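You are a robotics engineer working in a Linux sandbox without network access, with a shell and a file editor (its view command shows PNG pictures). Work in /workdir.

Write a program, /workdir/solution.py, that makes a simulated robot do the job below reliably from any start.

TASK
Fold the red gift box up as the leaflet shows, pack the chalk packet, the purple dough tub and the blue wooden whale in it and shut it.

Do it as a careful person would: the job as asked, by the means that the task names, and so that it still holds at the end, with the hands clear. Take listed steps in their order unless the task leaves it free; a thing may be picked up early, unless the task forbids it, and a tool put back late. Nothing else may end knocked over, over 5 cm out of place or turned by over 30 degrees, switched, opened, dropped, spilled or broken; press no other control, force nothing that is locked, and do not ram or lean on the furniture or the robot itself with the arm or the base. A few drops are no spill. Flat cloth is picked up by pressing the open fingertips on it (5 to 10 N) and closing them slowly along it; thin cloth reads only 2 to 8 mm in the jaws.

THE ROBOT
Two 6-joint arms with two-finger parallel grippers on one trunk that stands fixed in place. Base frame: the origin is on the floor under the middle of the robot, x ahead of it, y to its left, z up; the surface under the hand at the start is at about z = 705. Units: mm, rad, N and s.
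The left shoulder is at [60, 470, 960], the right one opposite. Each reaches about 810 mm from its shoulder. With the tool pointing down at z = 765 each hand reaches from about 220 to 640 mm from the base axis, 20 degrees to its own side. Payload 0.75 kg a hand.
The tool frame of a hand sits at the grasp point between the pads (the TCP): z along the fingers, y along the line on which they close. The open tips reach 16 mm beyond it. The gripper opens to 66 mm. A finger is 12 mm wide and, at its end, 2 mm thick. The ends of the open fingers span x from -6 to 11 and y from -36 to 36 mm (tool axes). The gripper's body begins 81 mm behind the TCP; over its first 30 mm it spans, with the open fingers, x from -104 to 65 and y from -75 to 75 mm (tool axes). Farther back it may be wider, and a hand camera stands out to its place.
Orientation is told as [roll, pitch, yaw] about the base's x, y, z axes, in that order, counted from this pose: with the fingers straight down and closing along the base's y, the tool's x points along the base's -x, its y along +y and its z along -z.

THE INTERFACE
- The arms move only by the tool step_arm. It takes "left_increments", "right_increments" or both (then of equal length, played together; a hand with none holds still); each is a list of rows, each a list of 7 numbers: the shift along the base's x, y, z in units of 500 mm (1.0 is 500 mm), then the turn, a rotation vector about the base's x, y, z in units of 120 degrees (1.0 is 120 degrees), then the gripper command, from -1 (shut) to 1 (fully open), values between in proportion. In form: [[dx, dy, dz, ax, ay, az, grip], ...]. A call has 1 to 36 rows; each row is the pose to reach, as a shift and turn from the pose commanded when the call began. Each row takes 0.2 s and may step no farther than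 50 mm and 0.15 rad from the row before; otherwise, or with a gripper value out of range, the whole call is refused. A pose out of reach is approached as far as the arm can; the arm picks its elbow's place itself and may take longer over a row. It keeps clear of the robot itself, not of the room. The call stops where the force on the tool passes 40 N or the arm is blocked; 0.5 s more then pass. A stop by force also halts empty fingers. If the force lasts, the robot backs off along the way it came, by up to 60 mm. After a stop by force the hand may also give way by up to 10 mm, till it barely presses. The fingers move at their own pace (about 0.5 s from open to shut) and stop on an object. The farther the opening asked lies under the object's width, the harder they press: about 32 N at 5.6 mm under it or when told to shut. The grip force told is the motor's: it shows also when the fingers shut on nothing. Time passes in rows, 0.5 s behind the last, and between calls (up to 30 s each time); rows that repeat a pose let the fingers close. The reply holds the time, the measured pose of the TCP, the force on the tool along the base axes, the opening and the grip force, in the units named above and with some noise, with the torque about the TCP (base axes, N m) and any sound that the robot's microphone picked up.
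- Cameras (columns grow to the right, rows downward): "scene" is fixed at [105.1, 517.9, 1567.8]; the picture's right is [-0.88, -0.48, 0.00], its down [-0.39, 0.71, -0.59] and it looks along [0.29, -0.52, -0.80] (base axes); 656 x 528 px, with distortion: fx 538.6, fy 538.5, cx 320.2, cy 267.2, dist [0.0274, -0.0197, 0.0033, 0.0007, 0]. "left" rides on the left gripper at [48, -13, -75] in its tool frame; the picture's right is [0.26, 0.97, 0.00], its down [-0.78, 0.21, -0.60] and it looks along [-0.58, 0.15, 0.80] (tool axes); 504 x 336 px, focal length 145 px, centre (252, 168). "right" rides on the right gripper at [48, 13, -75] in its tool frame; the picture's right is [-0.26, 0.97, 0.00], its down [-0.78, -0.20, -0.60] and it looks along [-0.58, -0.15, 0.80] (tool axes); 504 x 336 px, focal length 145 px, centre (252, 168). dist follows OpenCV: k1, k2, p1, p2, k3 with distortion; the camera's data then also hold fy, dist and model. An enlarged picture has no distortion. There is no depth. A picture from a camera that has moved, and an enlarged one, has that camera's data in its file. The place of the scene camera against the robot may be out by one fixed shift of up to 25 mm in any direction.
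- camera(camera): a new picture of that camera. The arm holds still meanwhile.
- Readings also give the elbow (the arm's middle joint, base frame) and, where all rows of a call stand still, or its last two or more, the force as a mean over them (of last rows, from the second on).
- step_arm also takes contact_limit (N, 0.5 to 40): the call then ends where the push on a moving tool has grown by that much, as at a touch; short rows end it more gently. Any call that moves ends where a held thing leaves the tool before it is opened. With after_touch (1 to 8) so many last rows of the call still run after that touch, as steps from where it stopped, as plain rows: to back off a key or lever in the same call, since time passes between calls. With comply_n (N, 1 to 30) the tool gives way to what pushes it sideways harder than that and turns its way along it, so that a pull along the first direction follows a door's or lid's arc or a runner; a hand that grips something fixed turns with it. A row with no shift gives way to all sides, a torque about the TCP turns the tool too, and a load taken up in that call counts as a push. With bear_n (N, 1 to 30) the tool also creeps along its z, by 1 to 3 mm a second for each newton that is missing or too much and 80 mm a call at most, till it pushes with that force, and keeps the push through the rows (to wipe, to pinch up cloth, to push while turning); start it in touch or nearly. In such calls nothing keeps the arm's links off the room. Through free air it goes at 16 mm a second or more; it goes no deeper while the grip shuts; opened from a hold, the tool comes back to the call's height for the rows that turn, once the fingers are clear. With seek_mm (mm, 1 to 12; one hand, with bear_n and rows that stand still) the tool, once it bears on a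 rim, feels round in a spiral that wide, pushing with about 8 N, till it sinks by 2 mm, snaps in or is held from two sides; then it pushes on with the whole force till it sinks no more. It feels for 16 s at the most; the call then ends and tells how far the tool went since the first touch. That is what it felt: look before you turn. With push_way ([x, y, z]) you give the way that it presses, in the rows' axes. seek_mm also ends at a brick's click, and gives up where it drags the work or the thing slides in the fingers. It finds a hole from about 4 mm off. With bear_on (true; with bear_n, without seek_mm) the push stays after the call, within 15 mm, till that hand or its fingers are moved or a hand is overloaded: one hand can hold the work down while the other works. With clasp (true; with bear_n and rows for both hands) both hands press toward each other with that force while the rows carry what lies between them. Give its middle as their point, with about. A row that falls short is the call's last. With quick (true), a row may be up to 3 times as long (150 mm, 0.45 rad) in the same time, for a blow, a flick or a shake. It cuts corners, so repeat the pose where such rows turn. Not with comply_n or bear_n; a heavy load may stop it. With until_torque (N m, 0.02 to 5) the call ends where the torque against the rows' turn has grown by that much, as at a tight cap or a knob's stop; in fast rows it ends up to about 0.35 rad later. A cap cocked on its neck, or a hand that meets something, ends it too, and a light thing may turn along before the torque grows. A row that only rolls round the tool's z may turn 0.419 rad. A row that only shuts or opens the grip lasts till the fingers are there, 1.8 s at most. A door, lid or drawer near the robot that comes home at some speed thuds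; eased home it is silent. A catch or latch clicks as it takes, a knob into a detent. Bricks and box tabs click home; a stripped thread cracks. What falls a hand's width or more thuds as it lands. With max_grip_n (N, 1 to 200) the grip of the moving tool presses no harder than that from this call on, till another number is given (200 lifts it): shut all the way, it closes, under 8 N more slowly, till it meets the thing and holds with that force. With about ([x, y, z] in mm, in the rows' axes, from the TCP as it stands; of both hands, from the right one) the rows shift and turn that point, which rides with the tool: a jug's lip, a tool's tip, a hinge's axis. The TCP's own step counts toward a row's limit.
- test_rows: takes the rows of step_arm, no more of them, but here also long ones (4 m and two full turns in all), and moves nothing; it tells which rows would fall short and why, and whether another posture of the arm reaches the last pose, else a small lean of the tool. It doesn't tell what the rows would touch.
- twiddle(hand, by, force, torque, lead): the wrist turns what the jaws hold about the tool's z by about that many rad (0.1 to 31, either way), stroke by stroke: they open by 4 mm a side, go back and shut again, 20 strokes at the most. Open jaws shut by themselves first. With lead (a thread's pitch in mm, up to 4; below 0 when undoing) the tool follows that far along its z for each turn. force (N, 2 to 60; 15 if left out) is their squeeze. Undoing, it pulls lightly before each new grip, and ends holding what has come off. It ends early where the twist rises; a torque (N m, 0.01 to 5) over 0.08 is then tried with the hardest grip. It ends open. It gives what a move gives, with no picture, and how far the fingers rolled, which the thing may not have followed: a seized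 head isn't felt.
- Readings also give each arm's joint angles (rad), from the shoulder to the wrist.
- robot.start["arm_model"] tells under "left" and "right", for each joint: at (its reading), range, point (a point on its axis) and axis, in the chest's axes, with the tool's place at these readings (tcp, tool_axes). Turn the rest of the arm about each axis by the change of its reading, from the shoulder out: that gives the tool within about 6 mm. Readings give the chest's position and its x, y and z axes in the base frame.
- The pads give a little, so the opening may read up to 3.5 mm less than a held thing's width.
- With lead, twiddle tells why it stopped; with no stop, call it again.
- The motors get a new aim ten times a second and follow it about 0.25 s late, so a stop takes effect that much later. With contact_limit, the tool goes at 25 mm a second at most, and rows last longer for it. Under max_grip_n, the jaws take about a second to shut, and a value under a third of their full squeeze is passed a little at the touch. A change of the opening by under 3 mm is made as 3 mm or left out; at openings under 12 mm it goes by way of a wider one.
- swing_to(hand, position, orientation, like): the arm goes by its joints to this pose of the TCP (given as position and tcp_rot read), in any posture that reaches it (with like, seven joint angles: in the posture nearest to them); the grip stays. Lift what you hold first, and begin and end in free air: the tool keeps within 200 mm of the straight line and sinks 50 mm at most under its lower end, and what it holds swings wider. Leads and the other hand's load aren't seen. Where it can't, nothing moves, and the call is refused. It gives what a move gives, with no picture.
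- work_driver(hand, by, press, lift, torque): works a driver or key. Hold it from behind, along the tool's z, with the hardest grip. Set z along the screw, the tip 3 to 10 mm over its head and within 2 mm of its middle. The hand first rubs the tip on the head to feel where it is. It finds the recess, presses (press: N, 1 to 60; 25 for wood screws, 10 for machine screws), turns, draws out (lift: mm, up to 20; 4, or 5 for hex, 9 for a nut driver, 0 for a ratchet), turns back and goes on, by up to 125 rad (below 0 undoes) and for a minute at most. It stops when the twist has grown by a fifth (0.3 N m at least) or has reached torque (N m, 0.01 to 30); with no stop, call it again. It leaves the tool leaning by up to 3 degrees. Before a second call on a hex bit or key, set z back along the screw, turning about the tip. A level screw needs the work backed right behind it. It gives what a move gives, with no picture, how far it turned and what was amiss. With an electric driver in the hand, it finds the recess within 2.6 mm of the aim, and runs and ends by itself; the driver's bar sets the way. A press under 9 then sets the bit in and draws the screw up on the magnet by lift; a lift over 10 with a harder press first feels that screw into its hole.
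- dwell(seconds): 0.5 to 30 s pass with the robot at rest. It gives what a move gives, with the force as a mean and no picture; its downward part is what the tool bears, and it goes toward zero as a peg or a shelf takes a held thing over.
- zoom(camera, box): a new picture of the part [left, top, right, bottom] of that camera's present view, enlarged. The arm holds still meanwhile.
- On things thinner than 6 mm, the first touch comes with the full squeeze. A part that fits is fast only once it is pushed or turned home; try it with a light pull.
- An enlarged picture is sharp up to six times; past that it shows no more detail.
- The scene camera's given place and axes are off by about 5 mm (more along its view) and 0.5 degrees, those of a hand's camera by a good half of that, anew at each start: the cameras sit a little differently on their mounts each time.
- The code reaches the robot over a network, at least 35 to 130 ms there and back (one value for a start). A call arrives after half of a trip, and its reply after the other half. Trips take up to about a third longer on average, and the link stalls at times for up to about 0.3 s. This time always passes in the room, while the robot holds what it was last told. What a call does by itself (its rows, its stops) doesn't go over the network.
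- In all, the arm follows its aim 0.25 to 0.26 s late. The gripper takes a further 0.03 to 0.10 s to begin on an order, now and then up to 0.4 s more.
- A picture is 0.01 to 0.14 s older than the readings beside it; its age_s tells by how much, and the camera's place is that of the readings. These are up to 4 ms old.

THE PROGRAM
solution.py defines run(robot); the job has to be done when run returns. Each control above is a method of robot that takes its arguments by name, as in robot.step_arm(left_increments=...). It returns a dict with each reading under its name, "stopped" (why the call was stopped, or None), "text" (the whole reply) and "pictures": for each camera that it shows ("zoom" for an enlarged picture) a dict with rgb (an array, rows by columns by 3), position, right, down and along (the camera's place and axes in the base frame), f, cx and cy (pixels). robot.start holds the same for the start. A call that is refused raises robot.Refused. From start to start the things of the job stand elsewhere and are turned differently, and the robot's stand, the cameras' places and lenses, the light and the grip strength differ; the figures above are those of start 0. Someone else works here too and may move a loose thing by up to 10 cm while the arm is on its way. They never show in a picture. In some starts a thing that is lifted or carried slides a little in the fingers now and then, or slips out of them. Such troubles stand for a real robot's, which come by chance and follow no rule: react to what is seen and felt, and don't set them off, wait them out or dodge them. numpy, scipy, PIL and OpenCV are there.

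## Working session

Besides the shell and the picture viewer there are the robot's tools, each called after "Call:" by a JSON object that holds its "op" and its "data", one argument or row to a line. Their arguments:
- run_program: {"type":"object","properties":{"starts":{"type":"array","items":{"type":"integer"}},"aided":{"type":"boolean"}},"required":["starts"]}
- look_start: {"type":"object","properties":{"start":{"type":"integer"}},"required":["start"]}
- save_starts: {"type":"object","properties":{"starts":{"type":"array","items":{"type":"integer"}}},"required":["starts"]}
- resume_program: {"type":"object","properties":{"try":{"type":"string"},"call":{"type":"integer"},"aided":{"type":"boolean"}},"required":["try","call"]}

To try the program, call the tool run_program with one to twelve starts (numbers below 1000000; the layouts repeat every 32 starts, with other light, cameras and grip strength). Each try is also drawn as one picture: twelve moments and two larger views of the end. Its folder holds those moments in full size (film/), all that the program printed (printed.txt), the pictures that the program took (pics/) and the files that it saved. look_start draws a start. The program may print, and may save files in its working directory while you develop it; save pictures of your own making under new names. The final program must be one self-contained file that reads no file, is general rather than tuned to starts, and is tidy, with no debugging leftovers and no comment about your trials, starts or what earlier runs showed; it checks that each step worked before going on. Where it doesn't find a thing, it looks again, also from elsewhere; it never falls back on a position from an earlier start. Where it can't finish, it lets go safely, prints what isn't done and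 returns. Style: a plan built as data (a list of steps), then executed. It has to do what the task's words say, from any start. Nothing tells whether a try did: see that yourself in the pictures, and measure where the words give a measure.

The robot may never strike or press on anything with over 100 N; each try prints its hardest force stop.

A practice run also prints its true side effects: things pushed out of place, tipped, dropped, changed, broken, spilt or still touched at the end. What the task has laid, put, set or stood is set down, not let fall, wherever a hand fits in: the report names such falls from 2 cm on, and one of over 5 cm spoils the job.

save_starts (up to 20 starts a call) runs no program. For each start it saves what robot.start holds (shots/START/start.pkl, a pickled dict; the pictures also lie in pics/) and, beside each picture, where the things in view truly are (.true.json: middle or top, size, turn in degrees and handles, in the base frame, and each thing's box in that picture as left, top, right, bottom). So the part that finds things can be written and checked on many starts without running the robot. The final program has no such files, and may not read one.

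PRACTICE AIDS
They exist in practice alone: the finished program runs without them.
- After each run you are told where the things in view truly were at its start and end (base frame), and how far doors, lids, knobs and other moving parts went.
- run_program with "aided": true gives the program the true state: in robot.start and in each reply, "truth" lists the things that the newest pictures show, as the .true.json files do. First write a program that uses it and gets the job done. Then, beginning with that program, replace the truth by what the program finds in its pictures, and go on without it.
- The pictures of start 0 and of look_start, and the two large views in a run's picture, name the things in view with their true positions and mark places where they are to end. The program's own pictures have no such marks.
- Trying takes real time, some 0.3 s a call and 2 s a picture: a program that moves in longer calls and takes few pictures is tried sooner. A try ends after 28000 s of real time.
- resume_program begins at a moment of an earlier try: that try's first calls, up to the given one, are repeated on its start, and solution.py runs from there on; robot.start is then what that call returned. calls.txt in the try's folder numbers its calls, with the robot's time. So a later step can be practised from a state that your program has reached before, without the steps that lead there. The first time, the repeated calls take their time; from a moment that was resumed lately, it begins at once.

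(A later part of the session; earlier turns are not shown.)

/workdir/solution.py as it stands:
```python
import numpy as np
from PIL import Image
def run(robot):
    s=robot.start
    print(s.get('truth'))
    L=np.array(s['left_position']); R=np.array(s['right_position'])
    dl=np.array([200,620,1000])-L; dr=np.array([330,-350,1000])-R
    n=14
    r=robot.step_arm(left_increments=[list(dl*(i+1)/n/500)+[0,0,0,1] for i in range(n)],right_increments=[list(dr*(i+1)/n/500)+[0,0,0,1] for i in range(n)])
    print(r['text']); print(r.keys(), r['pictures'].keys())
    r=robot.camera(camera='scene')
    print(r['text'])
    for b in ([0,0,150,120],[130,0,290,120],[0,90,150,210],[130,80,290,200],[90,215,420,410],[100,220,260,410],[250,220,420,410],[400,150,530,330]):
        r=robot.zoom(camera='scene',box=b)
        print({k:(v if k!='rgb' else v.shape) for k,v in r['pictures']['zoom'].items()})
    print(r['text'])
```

Call:
{"op": "run_program", "data": {
  "starts": [2],
  "aided": true
}}

```text
start 2: the program ran to its end; ended at 4 s after 10 calls; force stops 0; side effects: none; picture: runs/003_start2/film.png
truly, at the start (base frame, mm): red gift box middle [489.0, 360.0, 706.0], turned 161.0 degrees; chalk packet middle [572.0, -105.0, 720.0], turned -92.0 degrees; red gift box inside top [488.0, 358.0, 708.0], turned 161.0 degrees; purple dough tub middle [486.0, -104.0, 725.0], turned -97.0 degrees; blue wooden whale middle [405.0, -79.0, 720.0], turned -105.0 degrees; red gift box right lid wing middle [323.0, 202.0, 706.0], turned to 0.0 degrees (shut 90.0, open 0.0); red gift box lid middle [425.0, 171.0, 706.0], turned to -0.0 degrees (shut 90.0, open 0.0); red gift box right back ear middle [345.0, 301.0, 706.0], turned to 0.0 degrees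 (shut 90.0, open 0.0); red gift box back wall middle [456.0, 263.0, 706.0], turned to -0.0 degrees (shut 90.0, open 0.0); tray of presents middle [487.0, -94.0, 712.0], turned -97.0 degrees; red gift box lid flap middle [395.0, 84.0, 706.0], turned to 0.0 degrees (shut 90.0, open 0.0); red gift box right side middle [378.0, 398.0, 706.0], turned to 0.0 degrees (shut 90.0, open 0.0); red gift box left lid wing middle [525.0, 134.0, 706.0], turned to 0.0 degrees (shut 90.0, open 0.0); red gift box left back ear middle [567.0, 226.0, 706.0], turned to 0.0 degrees (shut 90.0, open 0.0); red gift box left side middle [600.0, 323.0, 706.0], turned to 0.0 degrees (shut 90.0, open 0.0); red gift box right front ear middle [411.0, 495.0, 706.0], turned to -0.0 degrees (shut 90.0, open 0.0)
truly, at the end (base frame, mm): red gift box middle [489.0, 360.0, 706.0], turned 161.0 degrees; chalk packet middle [572.0, -105.0, 720.0], turned -92.0 degrees; red gift box inside top [488.0, 358.0, 708.0], turned 161.0 degrees; purple dough tub middle [486.0, -104.0, 725.0], turned -97.0 degrees; blue wooden whale middle [405.0, -79.0, 720.0], turned -105.0 degrees; red gift box right front ear middle [411.0, 495.0, 706.0], turned to -0.0 degrees (shut 90.0, open 0.0); red gift box right side middle [378.0, 398.0, 706.0], turned to 0.0 degrees (shut 90.0, open 0.0); glockenspiel mallet middle [612.0, -370.0, 713.0], turned -90.0 degrees; tray of presents middle [487.0, -94.0, 712.0], turned -97.0 degrees
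truly, parts that move: red gift box right lid wing turns from 90 (shut) to 0 (open) degrees: 0 at the start, 0 to 0 on the way, 0 at the end; red gift box lid turns from 90 (shut) to 0 (open) degrees: -0 at the start, -0 to -0 on the way, -0 at the end; red gift box right back ear turns from 90 (shut) to 0 (open) degrees: 0 at the start, 0 to 0 on the way, 0 at the end; red gift box back wall turns from 90 (shut) to 0 (open) degrees: -0 at the start, -0 to -0 on the way, -0 at the end; red gift box lid flap turns from 90 (shut) to 0 (open) degrees: 0 at the start, 0 to 0 on the way, 0 at the end; red gift box right side turns from 90 (shut) to 0 (open) degrees: 0 at the start, 0 to 0 on the way, 0 at the end; red gift box left lid wing turns from 90 (shut) to 0 (open) degrees: 0 at the start, 0 to 0 on the way, 0 at the end; red gift box left back ear turns from 90 (shut) to 0 (open) degrees: 0 at the start, 0 to 0 on the way, 0 at the end
er_gap', 'left_gripper_force', 'left_joint angles', 'left_elbow', 'right_position', 'right_tcp_rot', 'right_ft_force', 'right_wrist_torque', 'right_finger_gap', 'right_gripper_force', 'right_joint angles', 'right_elbow', "left joints allow a turn about the tool's z of", "right joints allow a turn about the tool's z of", 'chest position', 'chest axes', 'truth', 'pictures']) dict_keys([])
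taken
{'position': array([ 229.1,  268. , 1739.2]), 'right': array([-0.2669, -0.9637,  0.    ]), 'down': array([-0.9252,  0.2562, -0.28  ]), 'along': array([ 0.2698, -0.0747, -0.96  ]), 'f': 2611.5, 'cx': 1402.5, 'cy': 1174.6, 'age_s': 0.043, 'rgb': (527, 656, 3)}
{'position': array([ 229.1,  268. , 1739.2]), 'right': array([-0.2669, -0.9637,  0.    ]), 'down': array([-0.9252,  0.2562, -0.28  ]), 'along': array([ 0.2698, -0.0747, -0.96  ]), 'f': 2439.7, 'cx': 780.1, 'cy': 1106.7, 'age_s': 0.027, 'rgb': (527, 656, 3)}
{'position': array([ 229.1,  268. , 1739.2]), 'right': array([-0.2669, -0.9637,  0.    ]), 'down': array([-0.9252,  0.2562, -0.28  ]), 'along': array([ 0.2698, -0.0747, -0.96  ]), 'f': 2611.5, 'cx': 1402.9, 'cy': 779.4, 'age_s': 0.043, 'rgb': (527, 656, 3)}
{'position': array([ 229.1,  268. , 1739.2]), 'right': array([-0.2669, -0.9637,  0.    ]), 'down': array([-0.9252,  0.2562, -0.28  ]), 'along': array([ 0.2698, -0.0747, -0.96  ]), 'f': 2438.5, 'cx': 780.0, 'cy': 786.4, 'age_s': 0.027, 'rgb': (527, 656, 3)}
{'position': array([ 229.1,  268. , 1739.2]), 'right': array([-0.2669, -0.9637,  0.    ]), 'down': array([-0.9252,  0.2562, -0.28  ]), 'along': array([ 0.2698, -0.0747, -0.96  ]), 'f': 1182.7, 'cx': 457.3, 'cy': 174.1, 'age_s': 0.02, 'rgb': (527, 656, 3)}
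{'position': array([ 229.1,  268. , 1739.2]), 'right': array([-0.2669, -0.9637,  0.    ]), 'down': array([-0.9252,  0.2562, -0.28  ]), 'along': array([ 0.2698, -0.0747, -0.96  ]), 'f': 1651.3, 'cx': 716.8, 'cy': 131.7, 'age_s': 0.047, 'rgb': (527, 656, 3)}
{'position': array([ 229.1,  268. , 1739.2]), 'right': array([-0.2669, -0.9637,  0.    ]), 'down': array([-0.9252,  0.2562, -0.28  ]), 'along': array([ 0.2698, -0.0747, -0.96  ]), 'f': 1652.7, 'cx': 286.9, 'cy': 131.3, 'age_s': 0.03, 'rgb': (527, 656, 3)}
{'position': array([ 229.1,  268. , 1739.2]), 'right': array([-0.2669, -0.9637,  0.    ]), 'down': array([-0.9252,  0.2562, -0.28  ]), 'along': array([ 0.2698, -0.0747, -0.96  ]), 'f': 1740.2, 'cx': -95.3, 'cy': 343.7, 'age_s': 0.047, 'rgb': (527, 656, 3)}
2.93 times; it has an f, cx and cy of its own
```

```bash
cd /workdir; ls -R runs/003_start2 | head -60; cat runs/003_start2/printed.txt | cut -c1-3000 | head -40; cat runs/003_start2/calls.txt | cut -c1-200
```

```text
runs/003_start2:
calls.txt
film
film.png
pics
printed.txt
solution.py

runs/003_start2/film:
00_0s.png
01_0s.png
02_0s.png
03_3s.png
04_3s.png
05_3s.png
06_3s.png
07_3s.png
08_3s.png
09_4s.png
10_4s.png
11_4s.png

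runs/003_start2/pics:
000_left.json
000_left.png
000_right.json
000_right.png
000_scene.json
000_scene.png
002_scene.json
002_scene.png
003_zoom.json
003_zoom.png
004_zoom.json
004_zoom.png
005_zoom.json
005_zoom.png
006_zoom.json
006_zoom.png
007_zoom.json
007_zoom.png
008_zoom.json
008_zoom.png
009_zoom.json
009_zoom.png
010_zoom.json
010_zoom.png
[{'name': 'red gift box', 'centre': [489.0, 360.0, 706.0], 'size': [183.0, 153.0, 3.0], 'yaw': 161.0, 'tilt': 0, 'foot_top_z': [705.0, 708.0]}, {'name': 'chalk packet', 'centre': [572.0, -105.0, 720.0], 'size': [85.0, 50.0, 20.0], 'yaw': -92.0, 'tilt': 0, 'foot_top_z': [710.0, 730.0]}, {'name': 'red gift box inside', 'top': [488.0, 358.0, 708.0], 'size': [156.0, 116.0], 'yaw': 161.0}, {'name': 'purple dough tub', 'centre': [486.0, -104.0, 725.0], 'size': [49.0, 49.0, 30.0], 'yaw': -97.0, 'tilt': 0, 'foot_top_z': [710.0, 740.0]}, {'name': 'blue wooden whale', 'centre': [405.0, -79.0, 720.0], 'size': [71.0, 38.0, 20.0], 'yaw': -105.0, 'tilt': 0, 'foot_top_z': [710.0, 730.0]}, {'name': 'red gift box right lid wing', 'centre': [323.0, 202.0, 706.0], 'handles': [[304.0, 196.0, 706.0]], 'moves': 'turns', 'axis': [0.32, 0.95, 0.0], 'pivot': [342.0, 199.0, 706.0], 'now': 0.0, 'shut_open': [90.0, 0.0]}, {'name': 'red gift box lid', 'centre': [425.0, 171.0, 706.0], 'moves': 'turns', 'axis': [-0.95, 0.32, 0.0], 'pivot': [448.0, 239.0, 706.0], 'now': -0.0, 'shut_open': [90.0, 0.0]}, {'name': 'red gift box right back ear', 'centre': [345.0, 301.0, 706.0], 'handles': [[342.0, 279.0, 706.0]], 'moves': 'turns', 'axis': [-0.95, 0.32, 0.0], 'pivot': [354.0, 328.0, 706.0], 'now': 0.0, 'shut_open': [90.0, 0.0]}, {'name': 'red gift box back wall', 'centre': [456.0, 263.0, 706.0], 'moves': 'turns', 'axis': [-0.95, 0.32, 0.0], 'pivot': [464.0, 288.0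, 706.0], 'now': -0.0, 'shut_open': [90.0, 0.0]}, {'name': 'tray of presents', 'centre': [487.0, -94.0, 712.0], 'size': [160.0, 270.0, 14.0], 'yaw': -97.0, 'tilt': 0, 'foot_top_z': [705.0, 719.0]}, {'name': 'red gift box lid flap', 'centre': [395.0, 84.0, 706.0], 'handles': [[391.0, 71.0, 706.0]], 'moves': 'turns', 'axis': [-0.95, 0.32, 0.0], 'pivot': [402.0, 104.0, 706.0], 'now': 0.0, 'shut_open': [90.0, 0.0]}, {'name': 'red gift box right side', 'centre': [378.0, 398.0, 706.0], 'moves': 'turns', 'axis': [0.32, 0.95, 0.0], 'pivot': [402.0, 389.0, 706.0], 'now': 0.0, 'shut_open': [90.0, 0.0]}, {'name': 'red gift box left lid wing', 'centre': [525.0, 134.0, 706.0], 'handles': [[535.0, 118.0, 706.0]], 'moves': 'turns', 'axis': [-0.32, -0.95, 0.0], 'pivot': [507.0, 143.0, 706.0], 'now': 0.0, 'shut_open': [90.0, 0.0]}, {'name': 'red gift box left back ear', 'centre': [567.0, 226.0, 706.0], 'handles': [[550.0, 209.0, 706.0]], 'moves': 'turns', 'axis': [-0.95, 0.32, 0.0], 'pivot': [577.0, 253.0, 706.0], 'now': 0.0, 'shut_open': [90.0, 0.0]}, {'name': 'red gift box left side', 'centre': [600.0, 323.0, 706.0], 'moves': 'turns', 'axis': [-0.32, -0.95, 0.0], 'pivot': [575.0, 331.0, 706.0], 'now': 0.0, 'shut_open': [90.0, 0.0]}, {'name': 'red gift box right front ear', 'centre': [411.0, 495.0, 706.0], 'handles': [[422.0, 515.0, 706.0]], 'moves': 'turns', 'axis': [0.95, -0.32, 0.0], 'pivot': [401.0, 467.0, 706.0], 'now': -0.0, 'shut_open': [90.0, 0.0]}]
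time: 3.4
left_position: [196.7, 618.4, 1001.3]
left_tcp_rot: [-0.014, 0.012, -0.003]
left_ft_force: [-0.5, -1.0, -0.8]
left_wrist_torque: [-0.04, 0.03, -0.02]
left_finger_gap: 65.9
left_gripper_force: 0.1
left_joint angles: [-0.826, -0.494, 0.0, 2.238, 0.0, 1.417, -0.829]
left_elbow: [-1.1, 403.8, 1251.9]
right_position: [331.1, -347.6, 1003.8]
right_tcp_rot: [-0.009, 0.012, 0.005]
right_ft_force: [1.9, 0.7, 0.3]
right_wrist_torque: [0.05, -0.05, 0.03]
right_finger_gap: 65.9
right_gripper_force: 0.1
right_joint angles: [0.426, -0.173, 0.0, 1.953, -0.002, 1.377, 0.421]
right_elbow: [66.0, -467.0, 1266.0]
left joints allow a turn about the tool's z of: [2.094, -3.84]
right joints allow a turn about the tool's z of: [2.618, -3.316]
chest position: [0.0, -0.1, 960.0]
chest axes: [[1.0, 0.0, 0.0], [0.0, 1.0, 0.0], [0.0, 0.0, 1.0]]
dict_keys(['stopped', 'text', 'time', 'left_position', 'left_tcp_rot', 'left_ft_force', 'left_wrist_torque', 'left_finger_gap', 'left_gripper_force', 'left_joint angles', 'left_elbow', 'right_position', 'right_tcp_rot', 'right_ft_force', 'right_wrist_torque', 'right_finger_gap', 'right_gripper_force', 'right_joint angles', 'right_elbow', "left joints allow a turn about the tool's z of", "right joints allow a turn about the tool's z of", 'chest position', 'chest axes', 'truth', 'pictures']) dict_keys([])
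taken
{'position': array([ 229.1,  268. , 1739.2]), 'right': array([-0.2669, -0.9637,  0.    ]), 'down': array([-0.9252,  0.2562, -0.28  ]), 'along': array([ 0.2698, -0.0747, -0.96  ]), 'f': 2611.5, 'cx': 1402.5, 'cy': 1174.6, 'age_s': 0.043, 'rgb': (527, 656, 3)}
{'position': array([ 229.1,  268. , 1739.2]), 'right': array([-0.2669, -0.9637,  0.    ]), 'down': array([-0.9252,  0.2562, -0.28  ]), 'along': array([ 0.2698, -0.0747, -0.96  ]), 'f': 2439.7, 'cx': 780.1, 'cy': 1106.7, 'age_s': 0.027, 'rgb': (527, 656, 3)}
{'position': array([ 229.1,  268. , 1739.2]), 'right': array([-0.2669, -0.9637,  0.    ]), 'down': array([-0.9252,  0.2562, -0.28  ]), 'along': array([ 0.2698, -0.0747, -0.96  ]), 'f': 2611.5, 'cx': 1402.9, 'cy': 779.4, 'age_s': 0.043, 'rgb': (527, 656, 3)}
{'position': array([ 229.1,  268. , 1739.2]), 'right': array([-0.2669, -0.9637,  0.    ]), 'down': array([-0.9252,  0.2562, -0.28  ]), 'along': array([ 0.2698, -0.0747, -0.96  ]), 'f': 2438.5, 'cx': 780.0, 'cy': 786.4, 'age_s': 0.027, 'rgb': (527, 656, 3)}
{'position': array([ 229.1,  268. , 1739.2]), 'right': array([-0.2669, -0.9637,  0.    ]), 'down': array([-0.9252,  0.2562, -0.28  ]), 'along': array([ 0.2698, -0.0747, -0.96  ]), 'f': 1182.7, 'cx': 457.3, 'cy': 174.1, 'age_s': 0.02, 'rgb': (527, 656, 3)}
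{'position': array([ 229.1,  268. , 1739.2]), 'right': array([-0.2669, -0.9637,  0.    ]), 'down': array([-0.9252,  0.2562, -0.28  ]), 'along': array([ 0.2698, -0.0747, -0.96  ]), 'f': 1651.3, 'cx': 716.8, 'cy': 131.7, 'age_s': 0.047, 'rgb': (527, 656, 3)}
{'position': array([ 229.1,  268. , 1739.2]), 'right': array([-0.2669, -0.9637,  0.    ]), 'down': array([-0.9252,  0.2562, -0.28  ]), 'along': array([ 0.2698, -0.0747, -0.96  ]), 'f': 1652.7, 'cx': 286.9, 'cy': 131.3, 'age_s': 0.03, 'rgb': (527, 656, 3)}
{'position': array([ 229.1,  268. , 1739.2]), 'right': array([-0.2669, -0.9637,  0.    ]), 'down': array([-0.9252,  0.2562, -0.28  ]), 'along': array([ 0.2698, -0.0747, -0.96  ]), 'f': 1740.2, 'cx': -95.3, 'cy': 343.7, 'age_s': 0.047, 'rgb': (527, 656, 3)}
2.93 times; it has an f, cx and cy of its own
1 3.4 s step_arm
2 3.4 s camera
3 3.5 s zoom
4 3.5 s zoom
5 3.6 s zoom
6 3.6 s zoom
7 3.7 s zoom
8 3.7 s zoom
9 3.8 s zoom
10 3.8 s zoom
```

View /workdir/runs/003_start2/film.png

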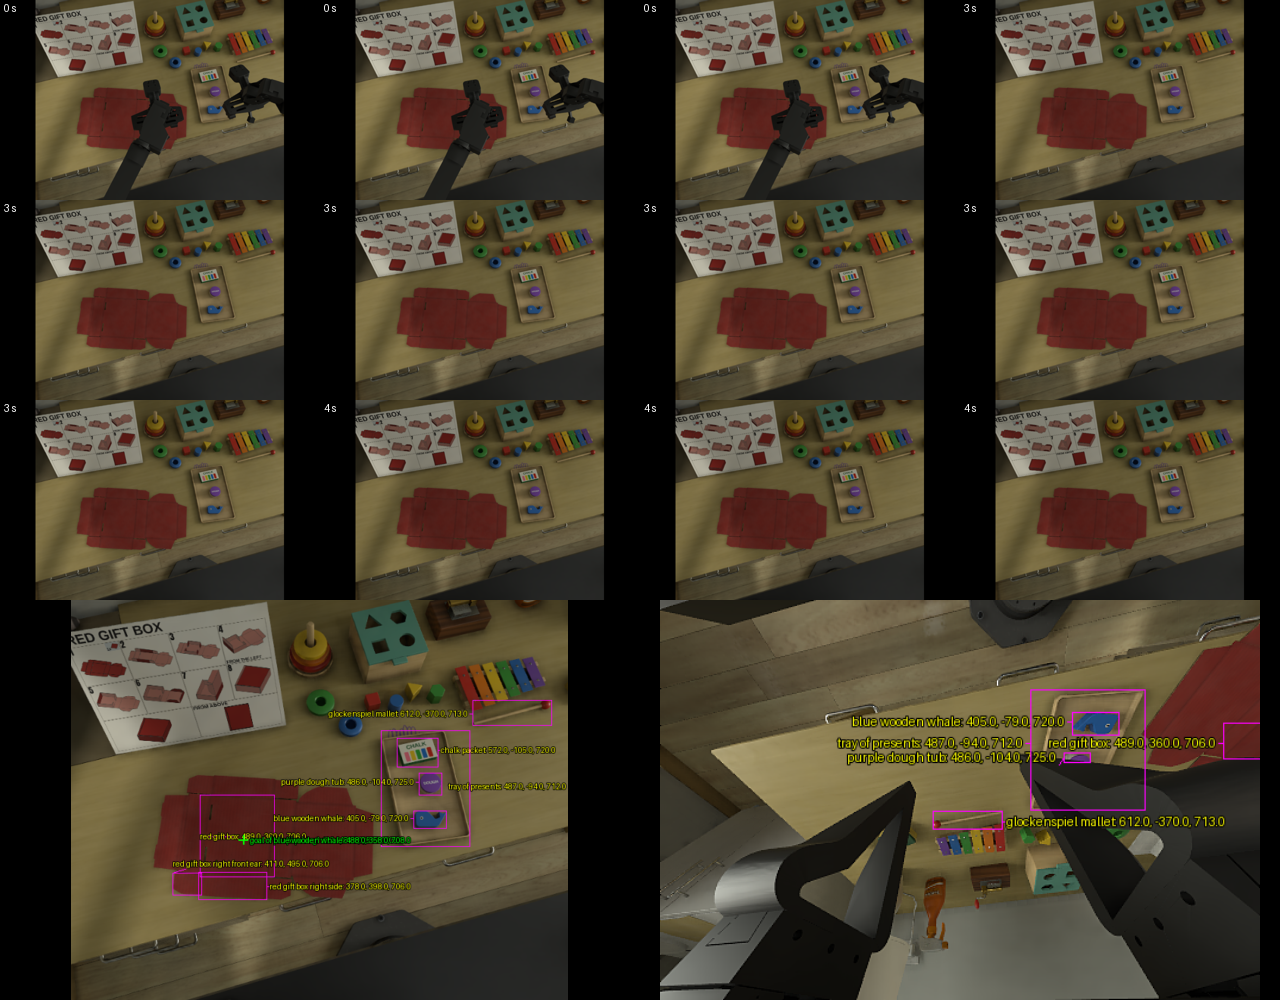

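```bash
cd /workdir; cat > mont.py <<'E'
import sys
from PIL import Image, ImageDraw
def mont(out,files,cols=2,scale=1.0,gain=1.0):
    ims=[Image.open(f).convert('RGB') for f in files]
    W=int(max(i.width for i in ims)*scale);H=int(max(i.height for i in ims)*scale)
    rows=(len(ims)+cols-1)//cols
    m=Image.new('RGB',(W*cols,H*rows))
    for k,(i,f) in enumerate(zip(ims,files)):
        i=i.resize((int(i.width*scale),int(i.height*scale)),Image.LANCZOS).point(lambda v:min(255,int(255*(v/255)**(1/gain))))
        ImageDraw.Draw(i).text((3,3),f.split('/')[-1],fill=(255,255,0))
        m.paste(i,((k%cols)*W,(k//cols)*H))
    m.save(out)
if __name__=='__main__':
    mont(sys.argv[1],sys.argv[5:],int(sys.argv[2]),float(sys.argv[3]),float(sys.argv[4]))
E
P=runs/003_start2/pics; python3 mont.py v/a.png 2 1.3 1.5 $P/003_zoom.png $P/004_zoom.png $P/005_zoom.png $P/006_zoom.png;  python3 mont.py v/b.png 2 1.3 1.6 $P/007_zoom.png $P/010_zoom.png $P/008_zoom.png $P/009_zoom.png
```

```text
(no output)
```

View /workdir/v/a.png

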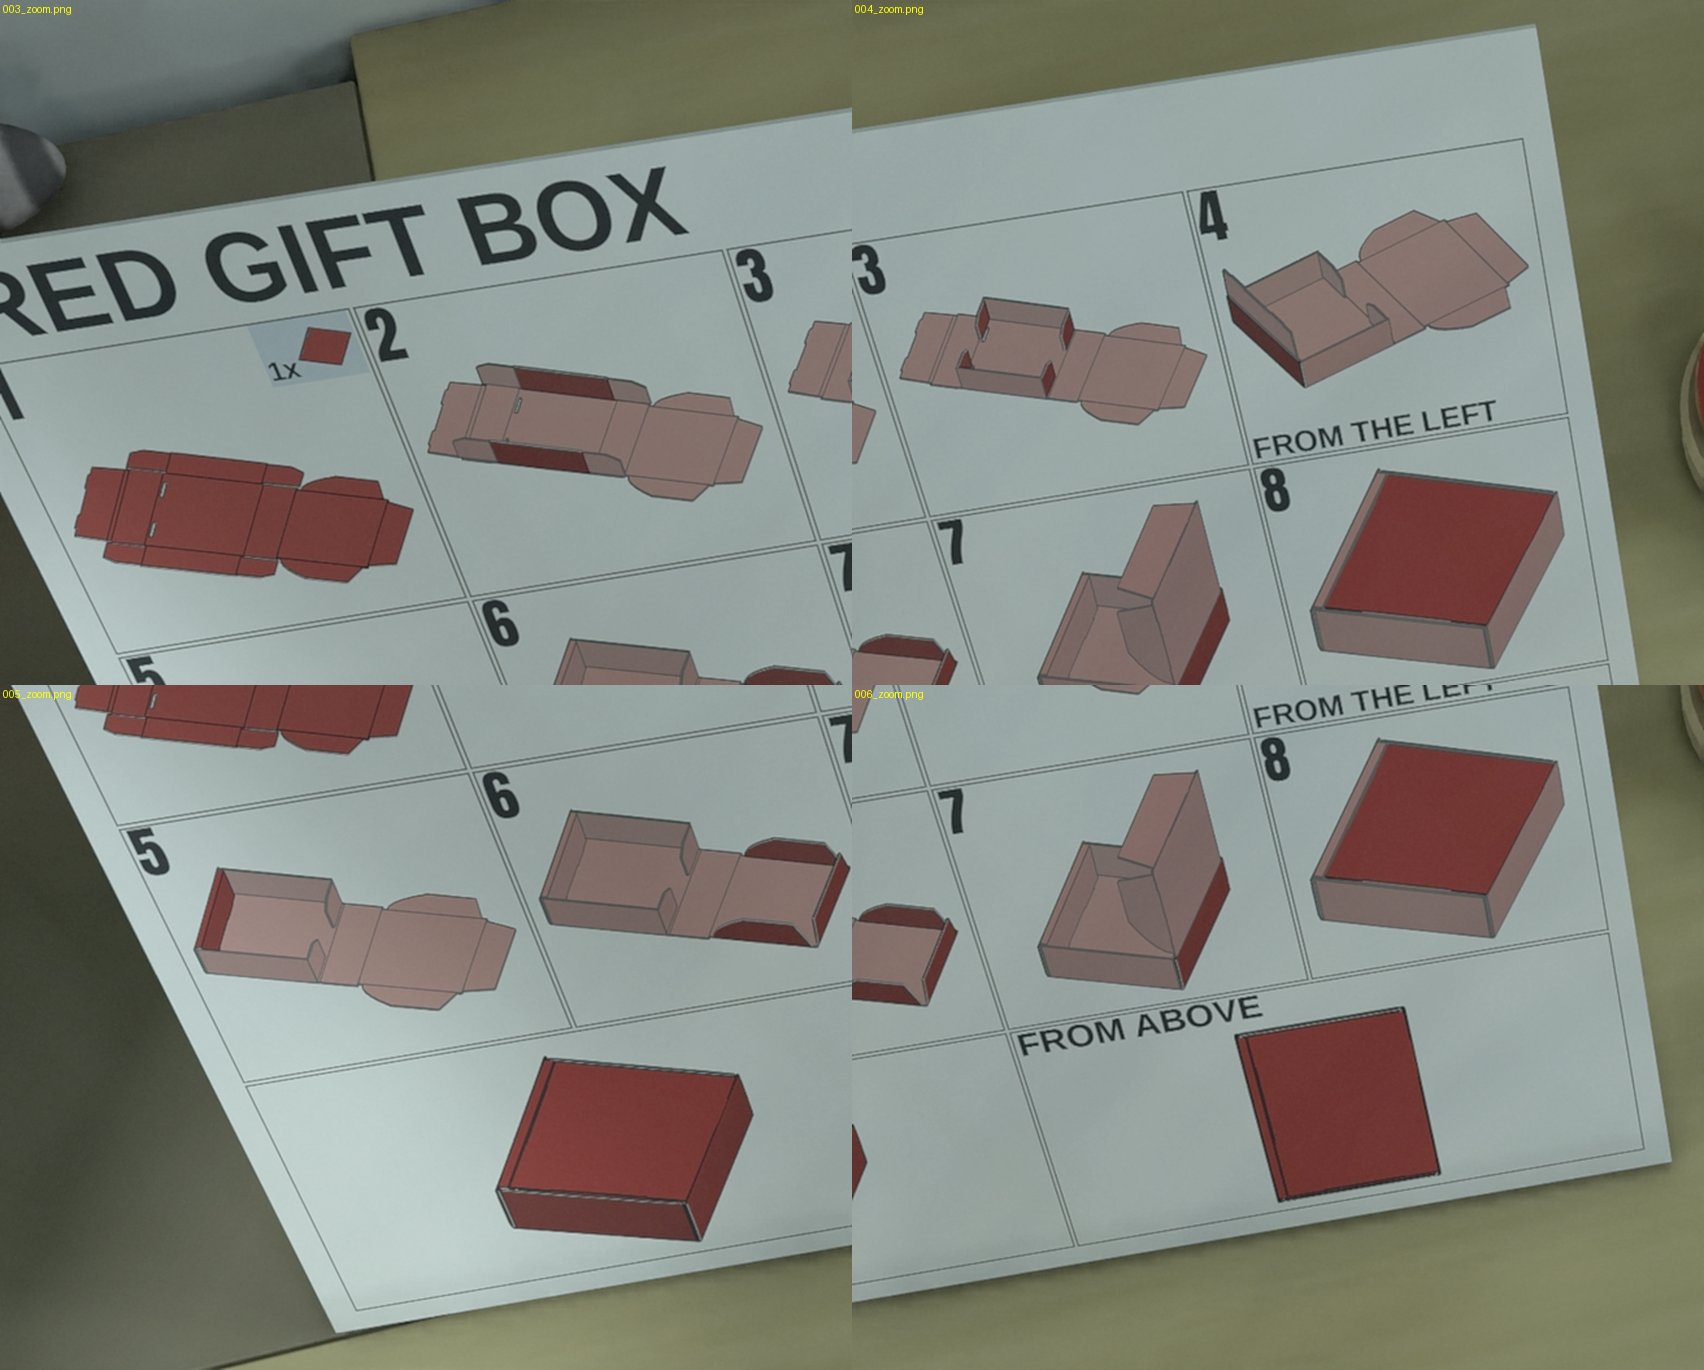

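View /workdir/v/b.png

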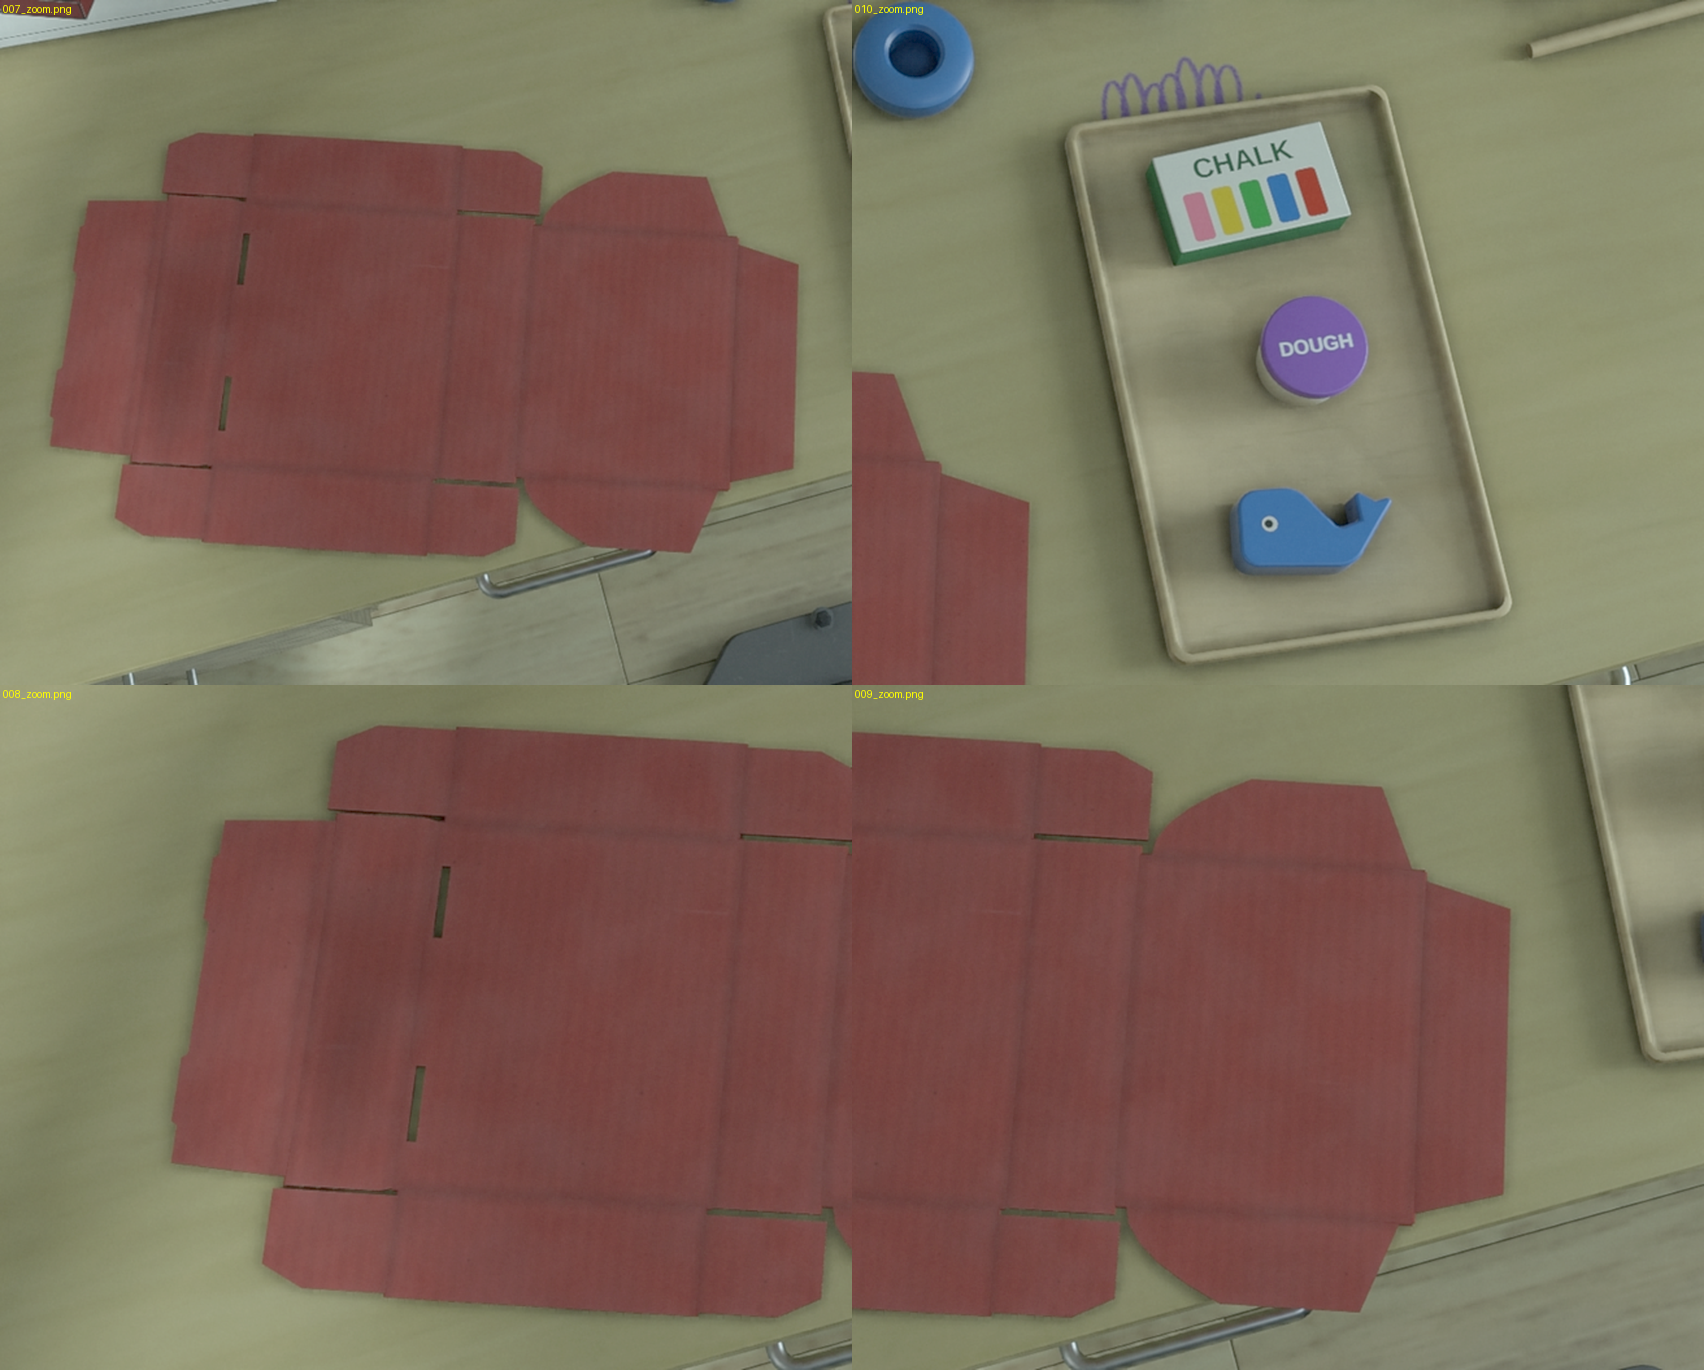

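```bash
cd /workdir; cat > util.py <<'E'
import json,numpy as np,cv2
from PIL import Image
def load(p):
    c=json.load(open(p.replace('.png','.json')))
    c={k:(np.array(v) if isinstance(v,list) else v) for k,v in c.items()}
    c['rgb']=np.array(Image.open(p).convert('RGB'))
    return c
def proj(c,P):
    d=np.asarray(P,float)-c['position']
    z=d@c['along']; x=d@c['right']/z; y=d@c['down']/z
    if 'dist' in c:
        k1,k2,p1,p2,k3=c['dist']; r2=x*x+y*y; g=1+k1*r2+k2*r2*r2+k3*r2**3
        x,y=x*g+2*p1*x*y+p2*(r2+2*x*x),y*g+p1*(r2+2*y*y)+2*p2*x*y
    return np.stack([c['cx']+c['f']*x,c['cy']+c.get('fy',c['f'])*y],-1)
E
python3 - <<'E'
from util import *
S=3.5
us=np.arange(-160,160,1/S); vs=np.arange(-210,335,1/S)
V,U=np.meshgrid(vs,us)
a=np.radians(161); X=np.array([np.cos(a),np.sin(a),0]);Y=np.array([-np.sin(a),np.cos(a),0])
P=np.array([489,360,708])+U[...,None]*X+V[...,None]*Y
outs=[]
for n in ('007',):
    c=load(f'runs/003_start2/pics/{n}_zoom.png')
    p=proj(c,P).astype('f4')-0.5
    im=cv2.remap(c['rgb'],p[...,0],p[...,1],cv2.INTER_CUBIC)
    im=(255*(im/255.)**(1/1.6)).astype('u1')
    for v in range(-200,335,20):
        x=int((v+210)*S); cv2.line(im,(x,0),(x,12),(255,255,255),1); cv2.putText(im,str(v),(x-12,25),0,0.4,(255,255,255))
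    for u in range(-160,160,20):
        y=int((u+160)*S); cv2.line(im,(0,y),(12,y),(255,255,255),1); cv2.putText(im,str(u),(14,y+4),0,0.4,(255,255,255))
    Image.fromarray(im).save('v/a.png')
E
python3 - <<'E'
import json,numpy as np,collections
acc=collections.defaultdict(list)
for s in range(32):
    T={}
    for c in ('scene','left','right'):
        j=json.load(open(f'/workdir/shots/{s}/pics/000_{c}.true.json'))
        for t in j['things']: T.setdefault(t['name'],t)
    b=T['red gift box']; 
    # refine the yaw
    pts=[]
    a=np.radians(b['yaw']); R=np.array([[np.cos(a),np.sin(a),0],[-np.sin(a),np.cos(a),0],[0,0,1]])
    for n,t in T.items():
        if 'pivot' in t:
            acc[n].append(np.r_[R@(np.array(t['centre'])-b['centre']),R@(np.array(t['pivot'])-b['centre']),R@t['axis'],R@(np.array(t['handles'][0])-b['centre']) if 'handles' in t else [0,0,0]])
np.set_printoptions(precision=1,suppress=True,linewidth=200)
for n,v in acc.items(): print(n.ljust(32),len(v),np.mean(v,0),np.std(v,0)[:2])
E
```

```text
red gift box back wall           32 [  0.1 102.2   0.    0.   76.6   0.    1.   -0.    0.    0.    0.    0. ] [0.6 0.4]
red gift box right back ear      27 [117.  101.9   0.  117.8  73.2   0.    1.    0.    0.  112.8 123.8   0. ] [0.6 0.7]
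red gift box right side          28 [117.2  -0.1   0.   91.5  -0.1   0.   -0.   -1.    0.    0.    0.    0. ] [0.4 0.5]
red gift box lid                 24 [ -0.1 199.4   0.   -0.  127.6   0.    1.    0.    0.    0.    0.    0. ] [0.9 0.4]
red gift box left back ear       25 [-117.   101.7    0.  -117.7   73.2    0.     1.    -0.     0.  -106.7  123.6    0. ] [0.5 0.6]
red gift box left side           24 [-117.1   -0.     0.   -91.5    0.     0.     0.     1.     0.     0.     0.     0. ] [0.4 0.7]
red gift box right lid wing      23 [106.5 202.4   0.   87.1 199.4   0.   -0.   -1.    0.  121.9 214.3   0. ] [0.8 0.7]
red gift box front wall          22 [   0.  -102.3    0.    -0.1  -76.8    0.    -1.     0.     0.     0.     0.     0. ] [0.6 0.3]
red gift box left lid wing       16 [-106.5  202.4    0.   -86.9  199.3    0.    -0.     1.     0.  -121.9  214.3    0. ] [1.  0.6]
red gift box wall top            14 [   0.  -131.1    0.     0.  -127.7    0.    -1.     0.     0.     0.     0.     0. ] [0.7 0.4]
red gift box lid flap            21 [  0.2 291.8   0.    0.1 270.7   0.    1.    0.    0.    0.1 305.5   0. ] [1.3 0.4]
red gift box right front ear     18 [ 117.1 -102.4    0.   117.8  -73.1    0.    -1.    -0.     0.   112.8 -125.1    0. ] [0.7 0.6]
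red gift box inner wall          8 [  -0.1 -159.8    0.    -0.2 -134.5    0.    -1.     0.     0.    -0.1 -176.7    0. ] [1.1 0.3]
red gift box left front ear      9 [-117.2 -102.4    0.  -117.7  -72.9    0.    -1.     0.     0.  -107.2 -125.     0. ] [0.6 0.5]
```

View /workdir/v/a.png

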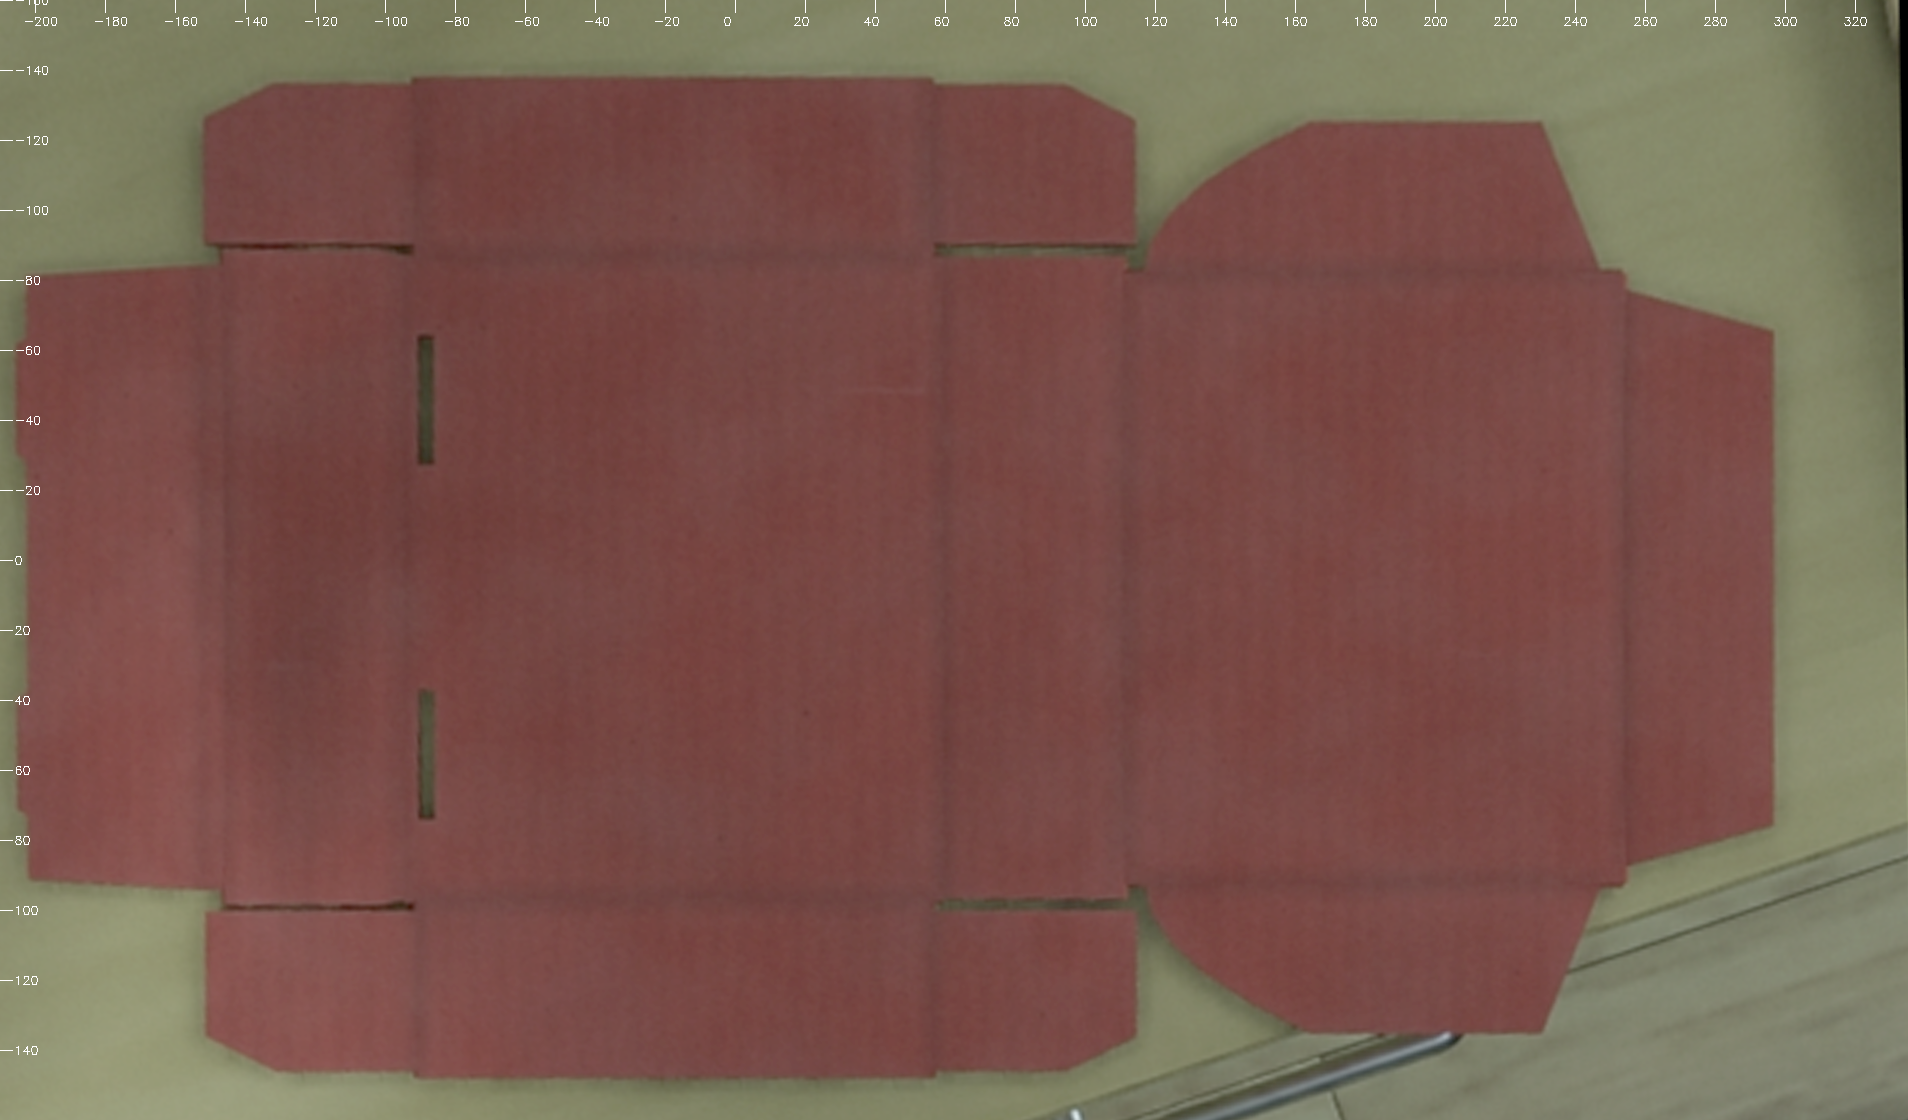

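```bash
cd /workdir; cat > lib0.py <<'E'
import math, pickle
import numpy as np, cv2
from scipy.spatial.transform import Rotation as Rot
np.set_printoptions(precision=1,suppress=True,linewidth=200)
DOWN=np.diag([-1.,1.,-1.])
def rv(v): return Rot.from_rotvec(np.asarray(v,float)).as_matrix()
def logr(R): return Rot.from_matrix(R).as_rotvec()
def unit(v): v=np.asarray(v,float); return v/np.linalg.norm(v)
def rz(d): return rv([0,0,math.radians(d)])
def rpy2R(r): return Rot.from_euler('xyz',r).as_matrix()@DOWN
def tool(yaw,lean_dir=0,lean=0):
    "tool pointing down, turned by yaw; then the body leans by lean toward compass direction lean_dir"
    a=math.radians(lean_dir)
    return rv(np.array([-math.sin(a),math.cos(a),0])*math.radians(lean))@rz(yaw)@DOWN
class Bot:
    def __init__(s,robot):
        s.r=robot; s.last=robot.start; s.log=[]
        s.cmd={h:list(s.read(h)) for h in ('left','right')}
        s.grip={h:2*s.last[h+'_finger_gap']/66-1 for h in ('left','right')}
        s.truth={}
        s.note(robot.start)
    def note(s,r):
        for t in r.get('truth',[]) or []: s.truth[t['name'].replace('red gift box','').strip() or 'box']=t
    def read(s,h): return np.array(s.last[h+'_position']),rpy2R(s.last[h+'_tcp_rot'])
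    def path(s,h,pts,speed=40,turn=0.13):
        p,R=s.cmd[h]; g=s.grip[h]; out=[]
        for w in pts:
            q=p if w[0] is None else np.asarray(w[0],float); S=R if len(w)<2 or w[1] is None else w[1]
            g2=g if len(w)<3 or w[2] is None else 2*w[2]/66-1
            d=logr(S@R.T); n=max(1,math.ceil(np.linalg.norm(q-p)/speed),math.ceil(np.linalg.norm(d)/turn))
            for i in range(1,n+1): out.append((p+(q-p)*i/n,rv(d*i/n)@R,float(np.clip(g+(g2-g)*i/n,-1,1))))
            p,R,g=q,S,g2
        return out
    def play(s,paths,**kw):
        n=max(len(p) for p in paths.values())
        paths={h:p+[p[-1]]*(n-len(p)) for h,p in paths.items()}
        i=0
        while i<n:
            j=min(n,i+36)
            for h,p in paths.items():
                for k in range(i,j):
                    if np.linalg.norm(logr(p[k][1]@s.cmd[h][1].T))>2.0: j=k;break
            a={}
            for h,p in paths.items():
                p0,R0=s.cmd[h]
                a[h+'_increments']=[[*map(float,(q-p0)/500),*map(float,logr(S@R0.T)/math.radians(120)),g] for q,S,g in p[i:j]]
            r=s.r.step_arm(**a,**kw); s.last=r; s.note(r)
            for h,p in paths.items():
                s.cmd[h]=list(p[j-1][:2]); s.grip[h]=p[j-1][2]
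            if r['stopped']:
                print('STOP',r['stopped'])
                for h in paths: s.cmd[h]=list(s.read(h))
                return r
            i=j
        return r
    def go(s,h,*pts,speed=40,**kw): return s.play({h:s.path(h,pts,speed)},**kw)
    def show(s,h,tag=''):
        p,R=s.read(h); c=s.cmd[h]
        print(tag,h,'t',s.last['time'],'pos',p,'err',p-c[0],np.degrees(logr(R@c[1].T)),'F',s.last[h+'_ft_force'],'gap',s.last[h+'_finger_gap'],s.last[h+'_gripper_force'])
    def pic(s,cam,box=None):
        r=s.r.camera(camera=cam) if box is None else s.r.zoom(camera=cam,box=[int(b) for b in box])
        s.note(r); return r['pictures'][cam if box is None else 'zoom']
    def angles(s): return {k:t['now'] for k,t in s.truth.items() if 'now' in t}
E
cat > e1.py <<'E'
def run(robot):
    b=Bot(robot)
    c=np.array(b.truth['box']['centre'])
    rng=np.random.default_rng(1)
    data=[]
    b.go('right',([330,-350,1000],))
    prev=0
    for i,yaw in enumerate([0,0,0,0,30,60,90,90,90,45,0,-30,-60,-90,-90,-90,-45,0,0,0]):
        p=c+[rng.uniform(-80,80),rng.uniform(-50,120),rng.uniform(70,150)]
        R=tool(yaw,rng.uniform(0,360),rng.uniform(0,35) if i>1 else 0)
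        r=b.go('left',(p,R,0 if i%2 else 66))
        b.show('left',i)
        pic=b.pic('left')
        data.append(dict(pic=pic,cmd=b.cmd['left'],r={k:v for k,v in r.items() if k!='pictures'}))
    print(r['text'])
    pickle.dump((robot.start,b.truth,data),open('data.pkl','wb'))
E
cat lib0.py e1.py > solution.py
```

```text
(no output)
```

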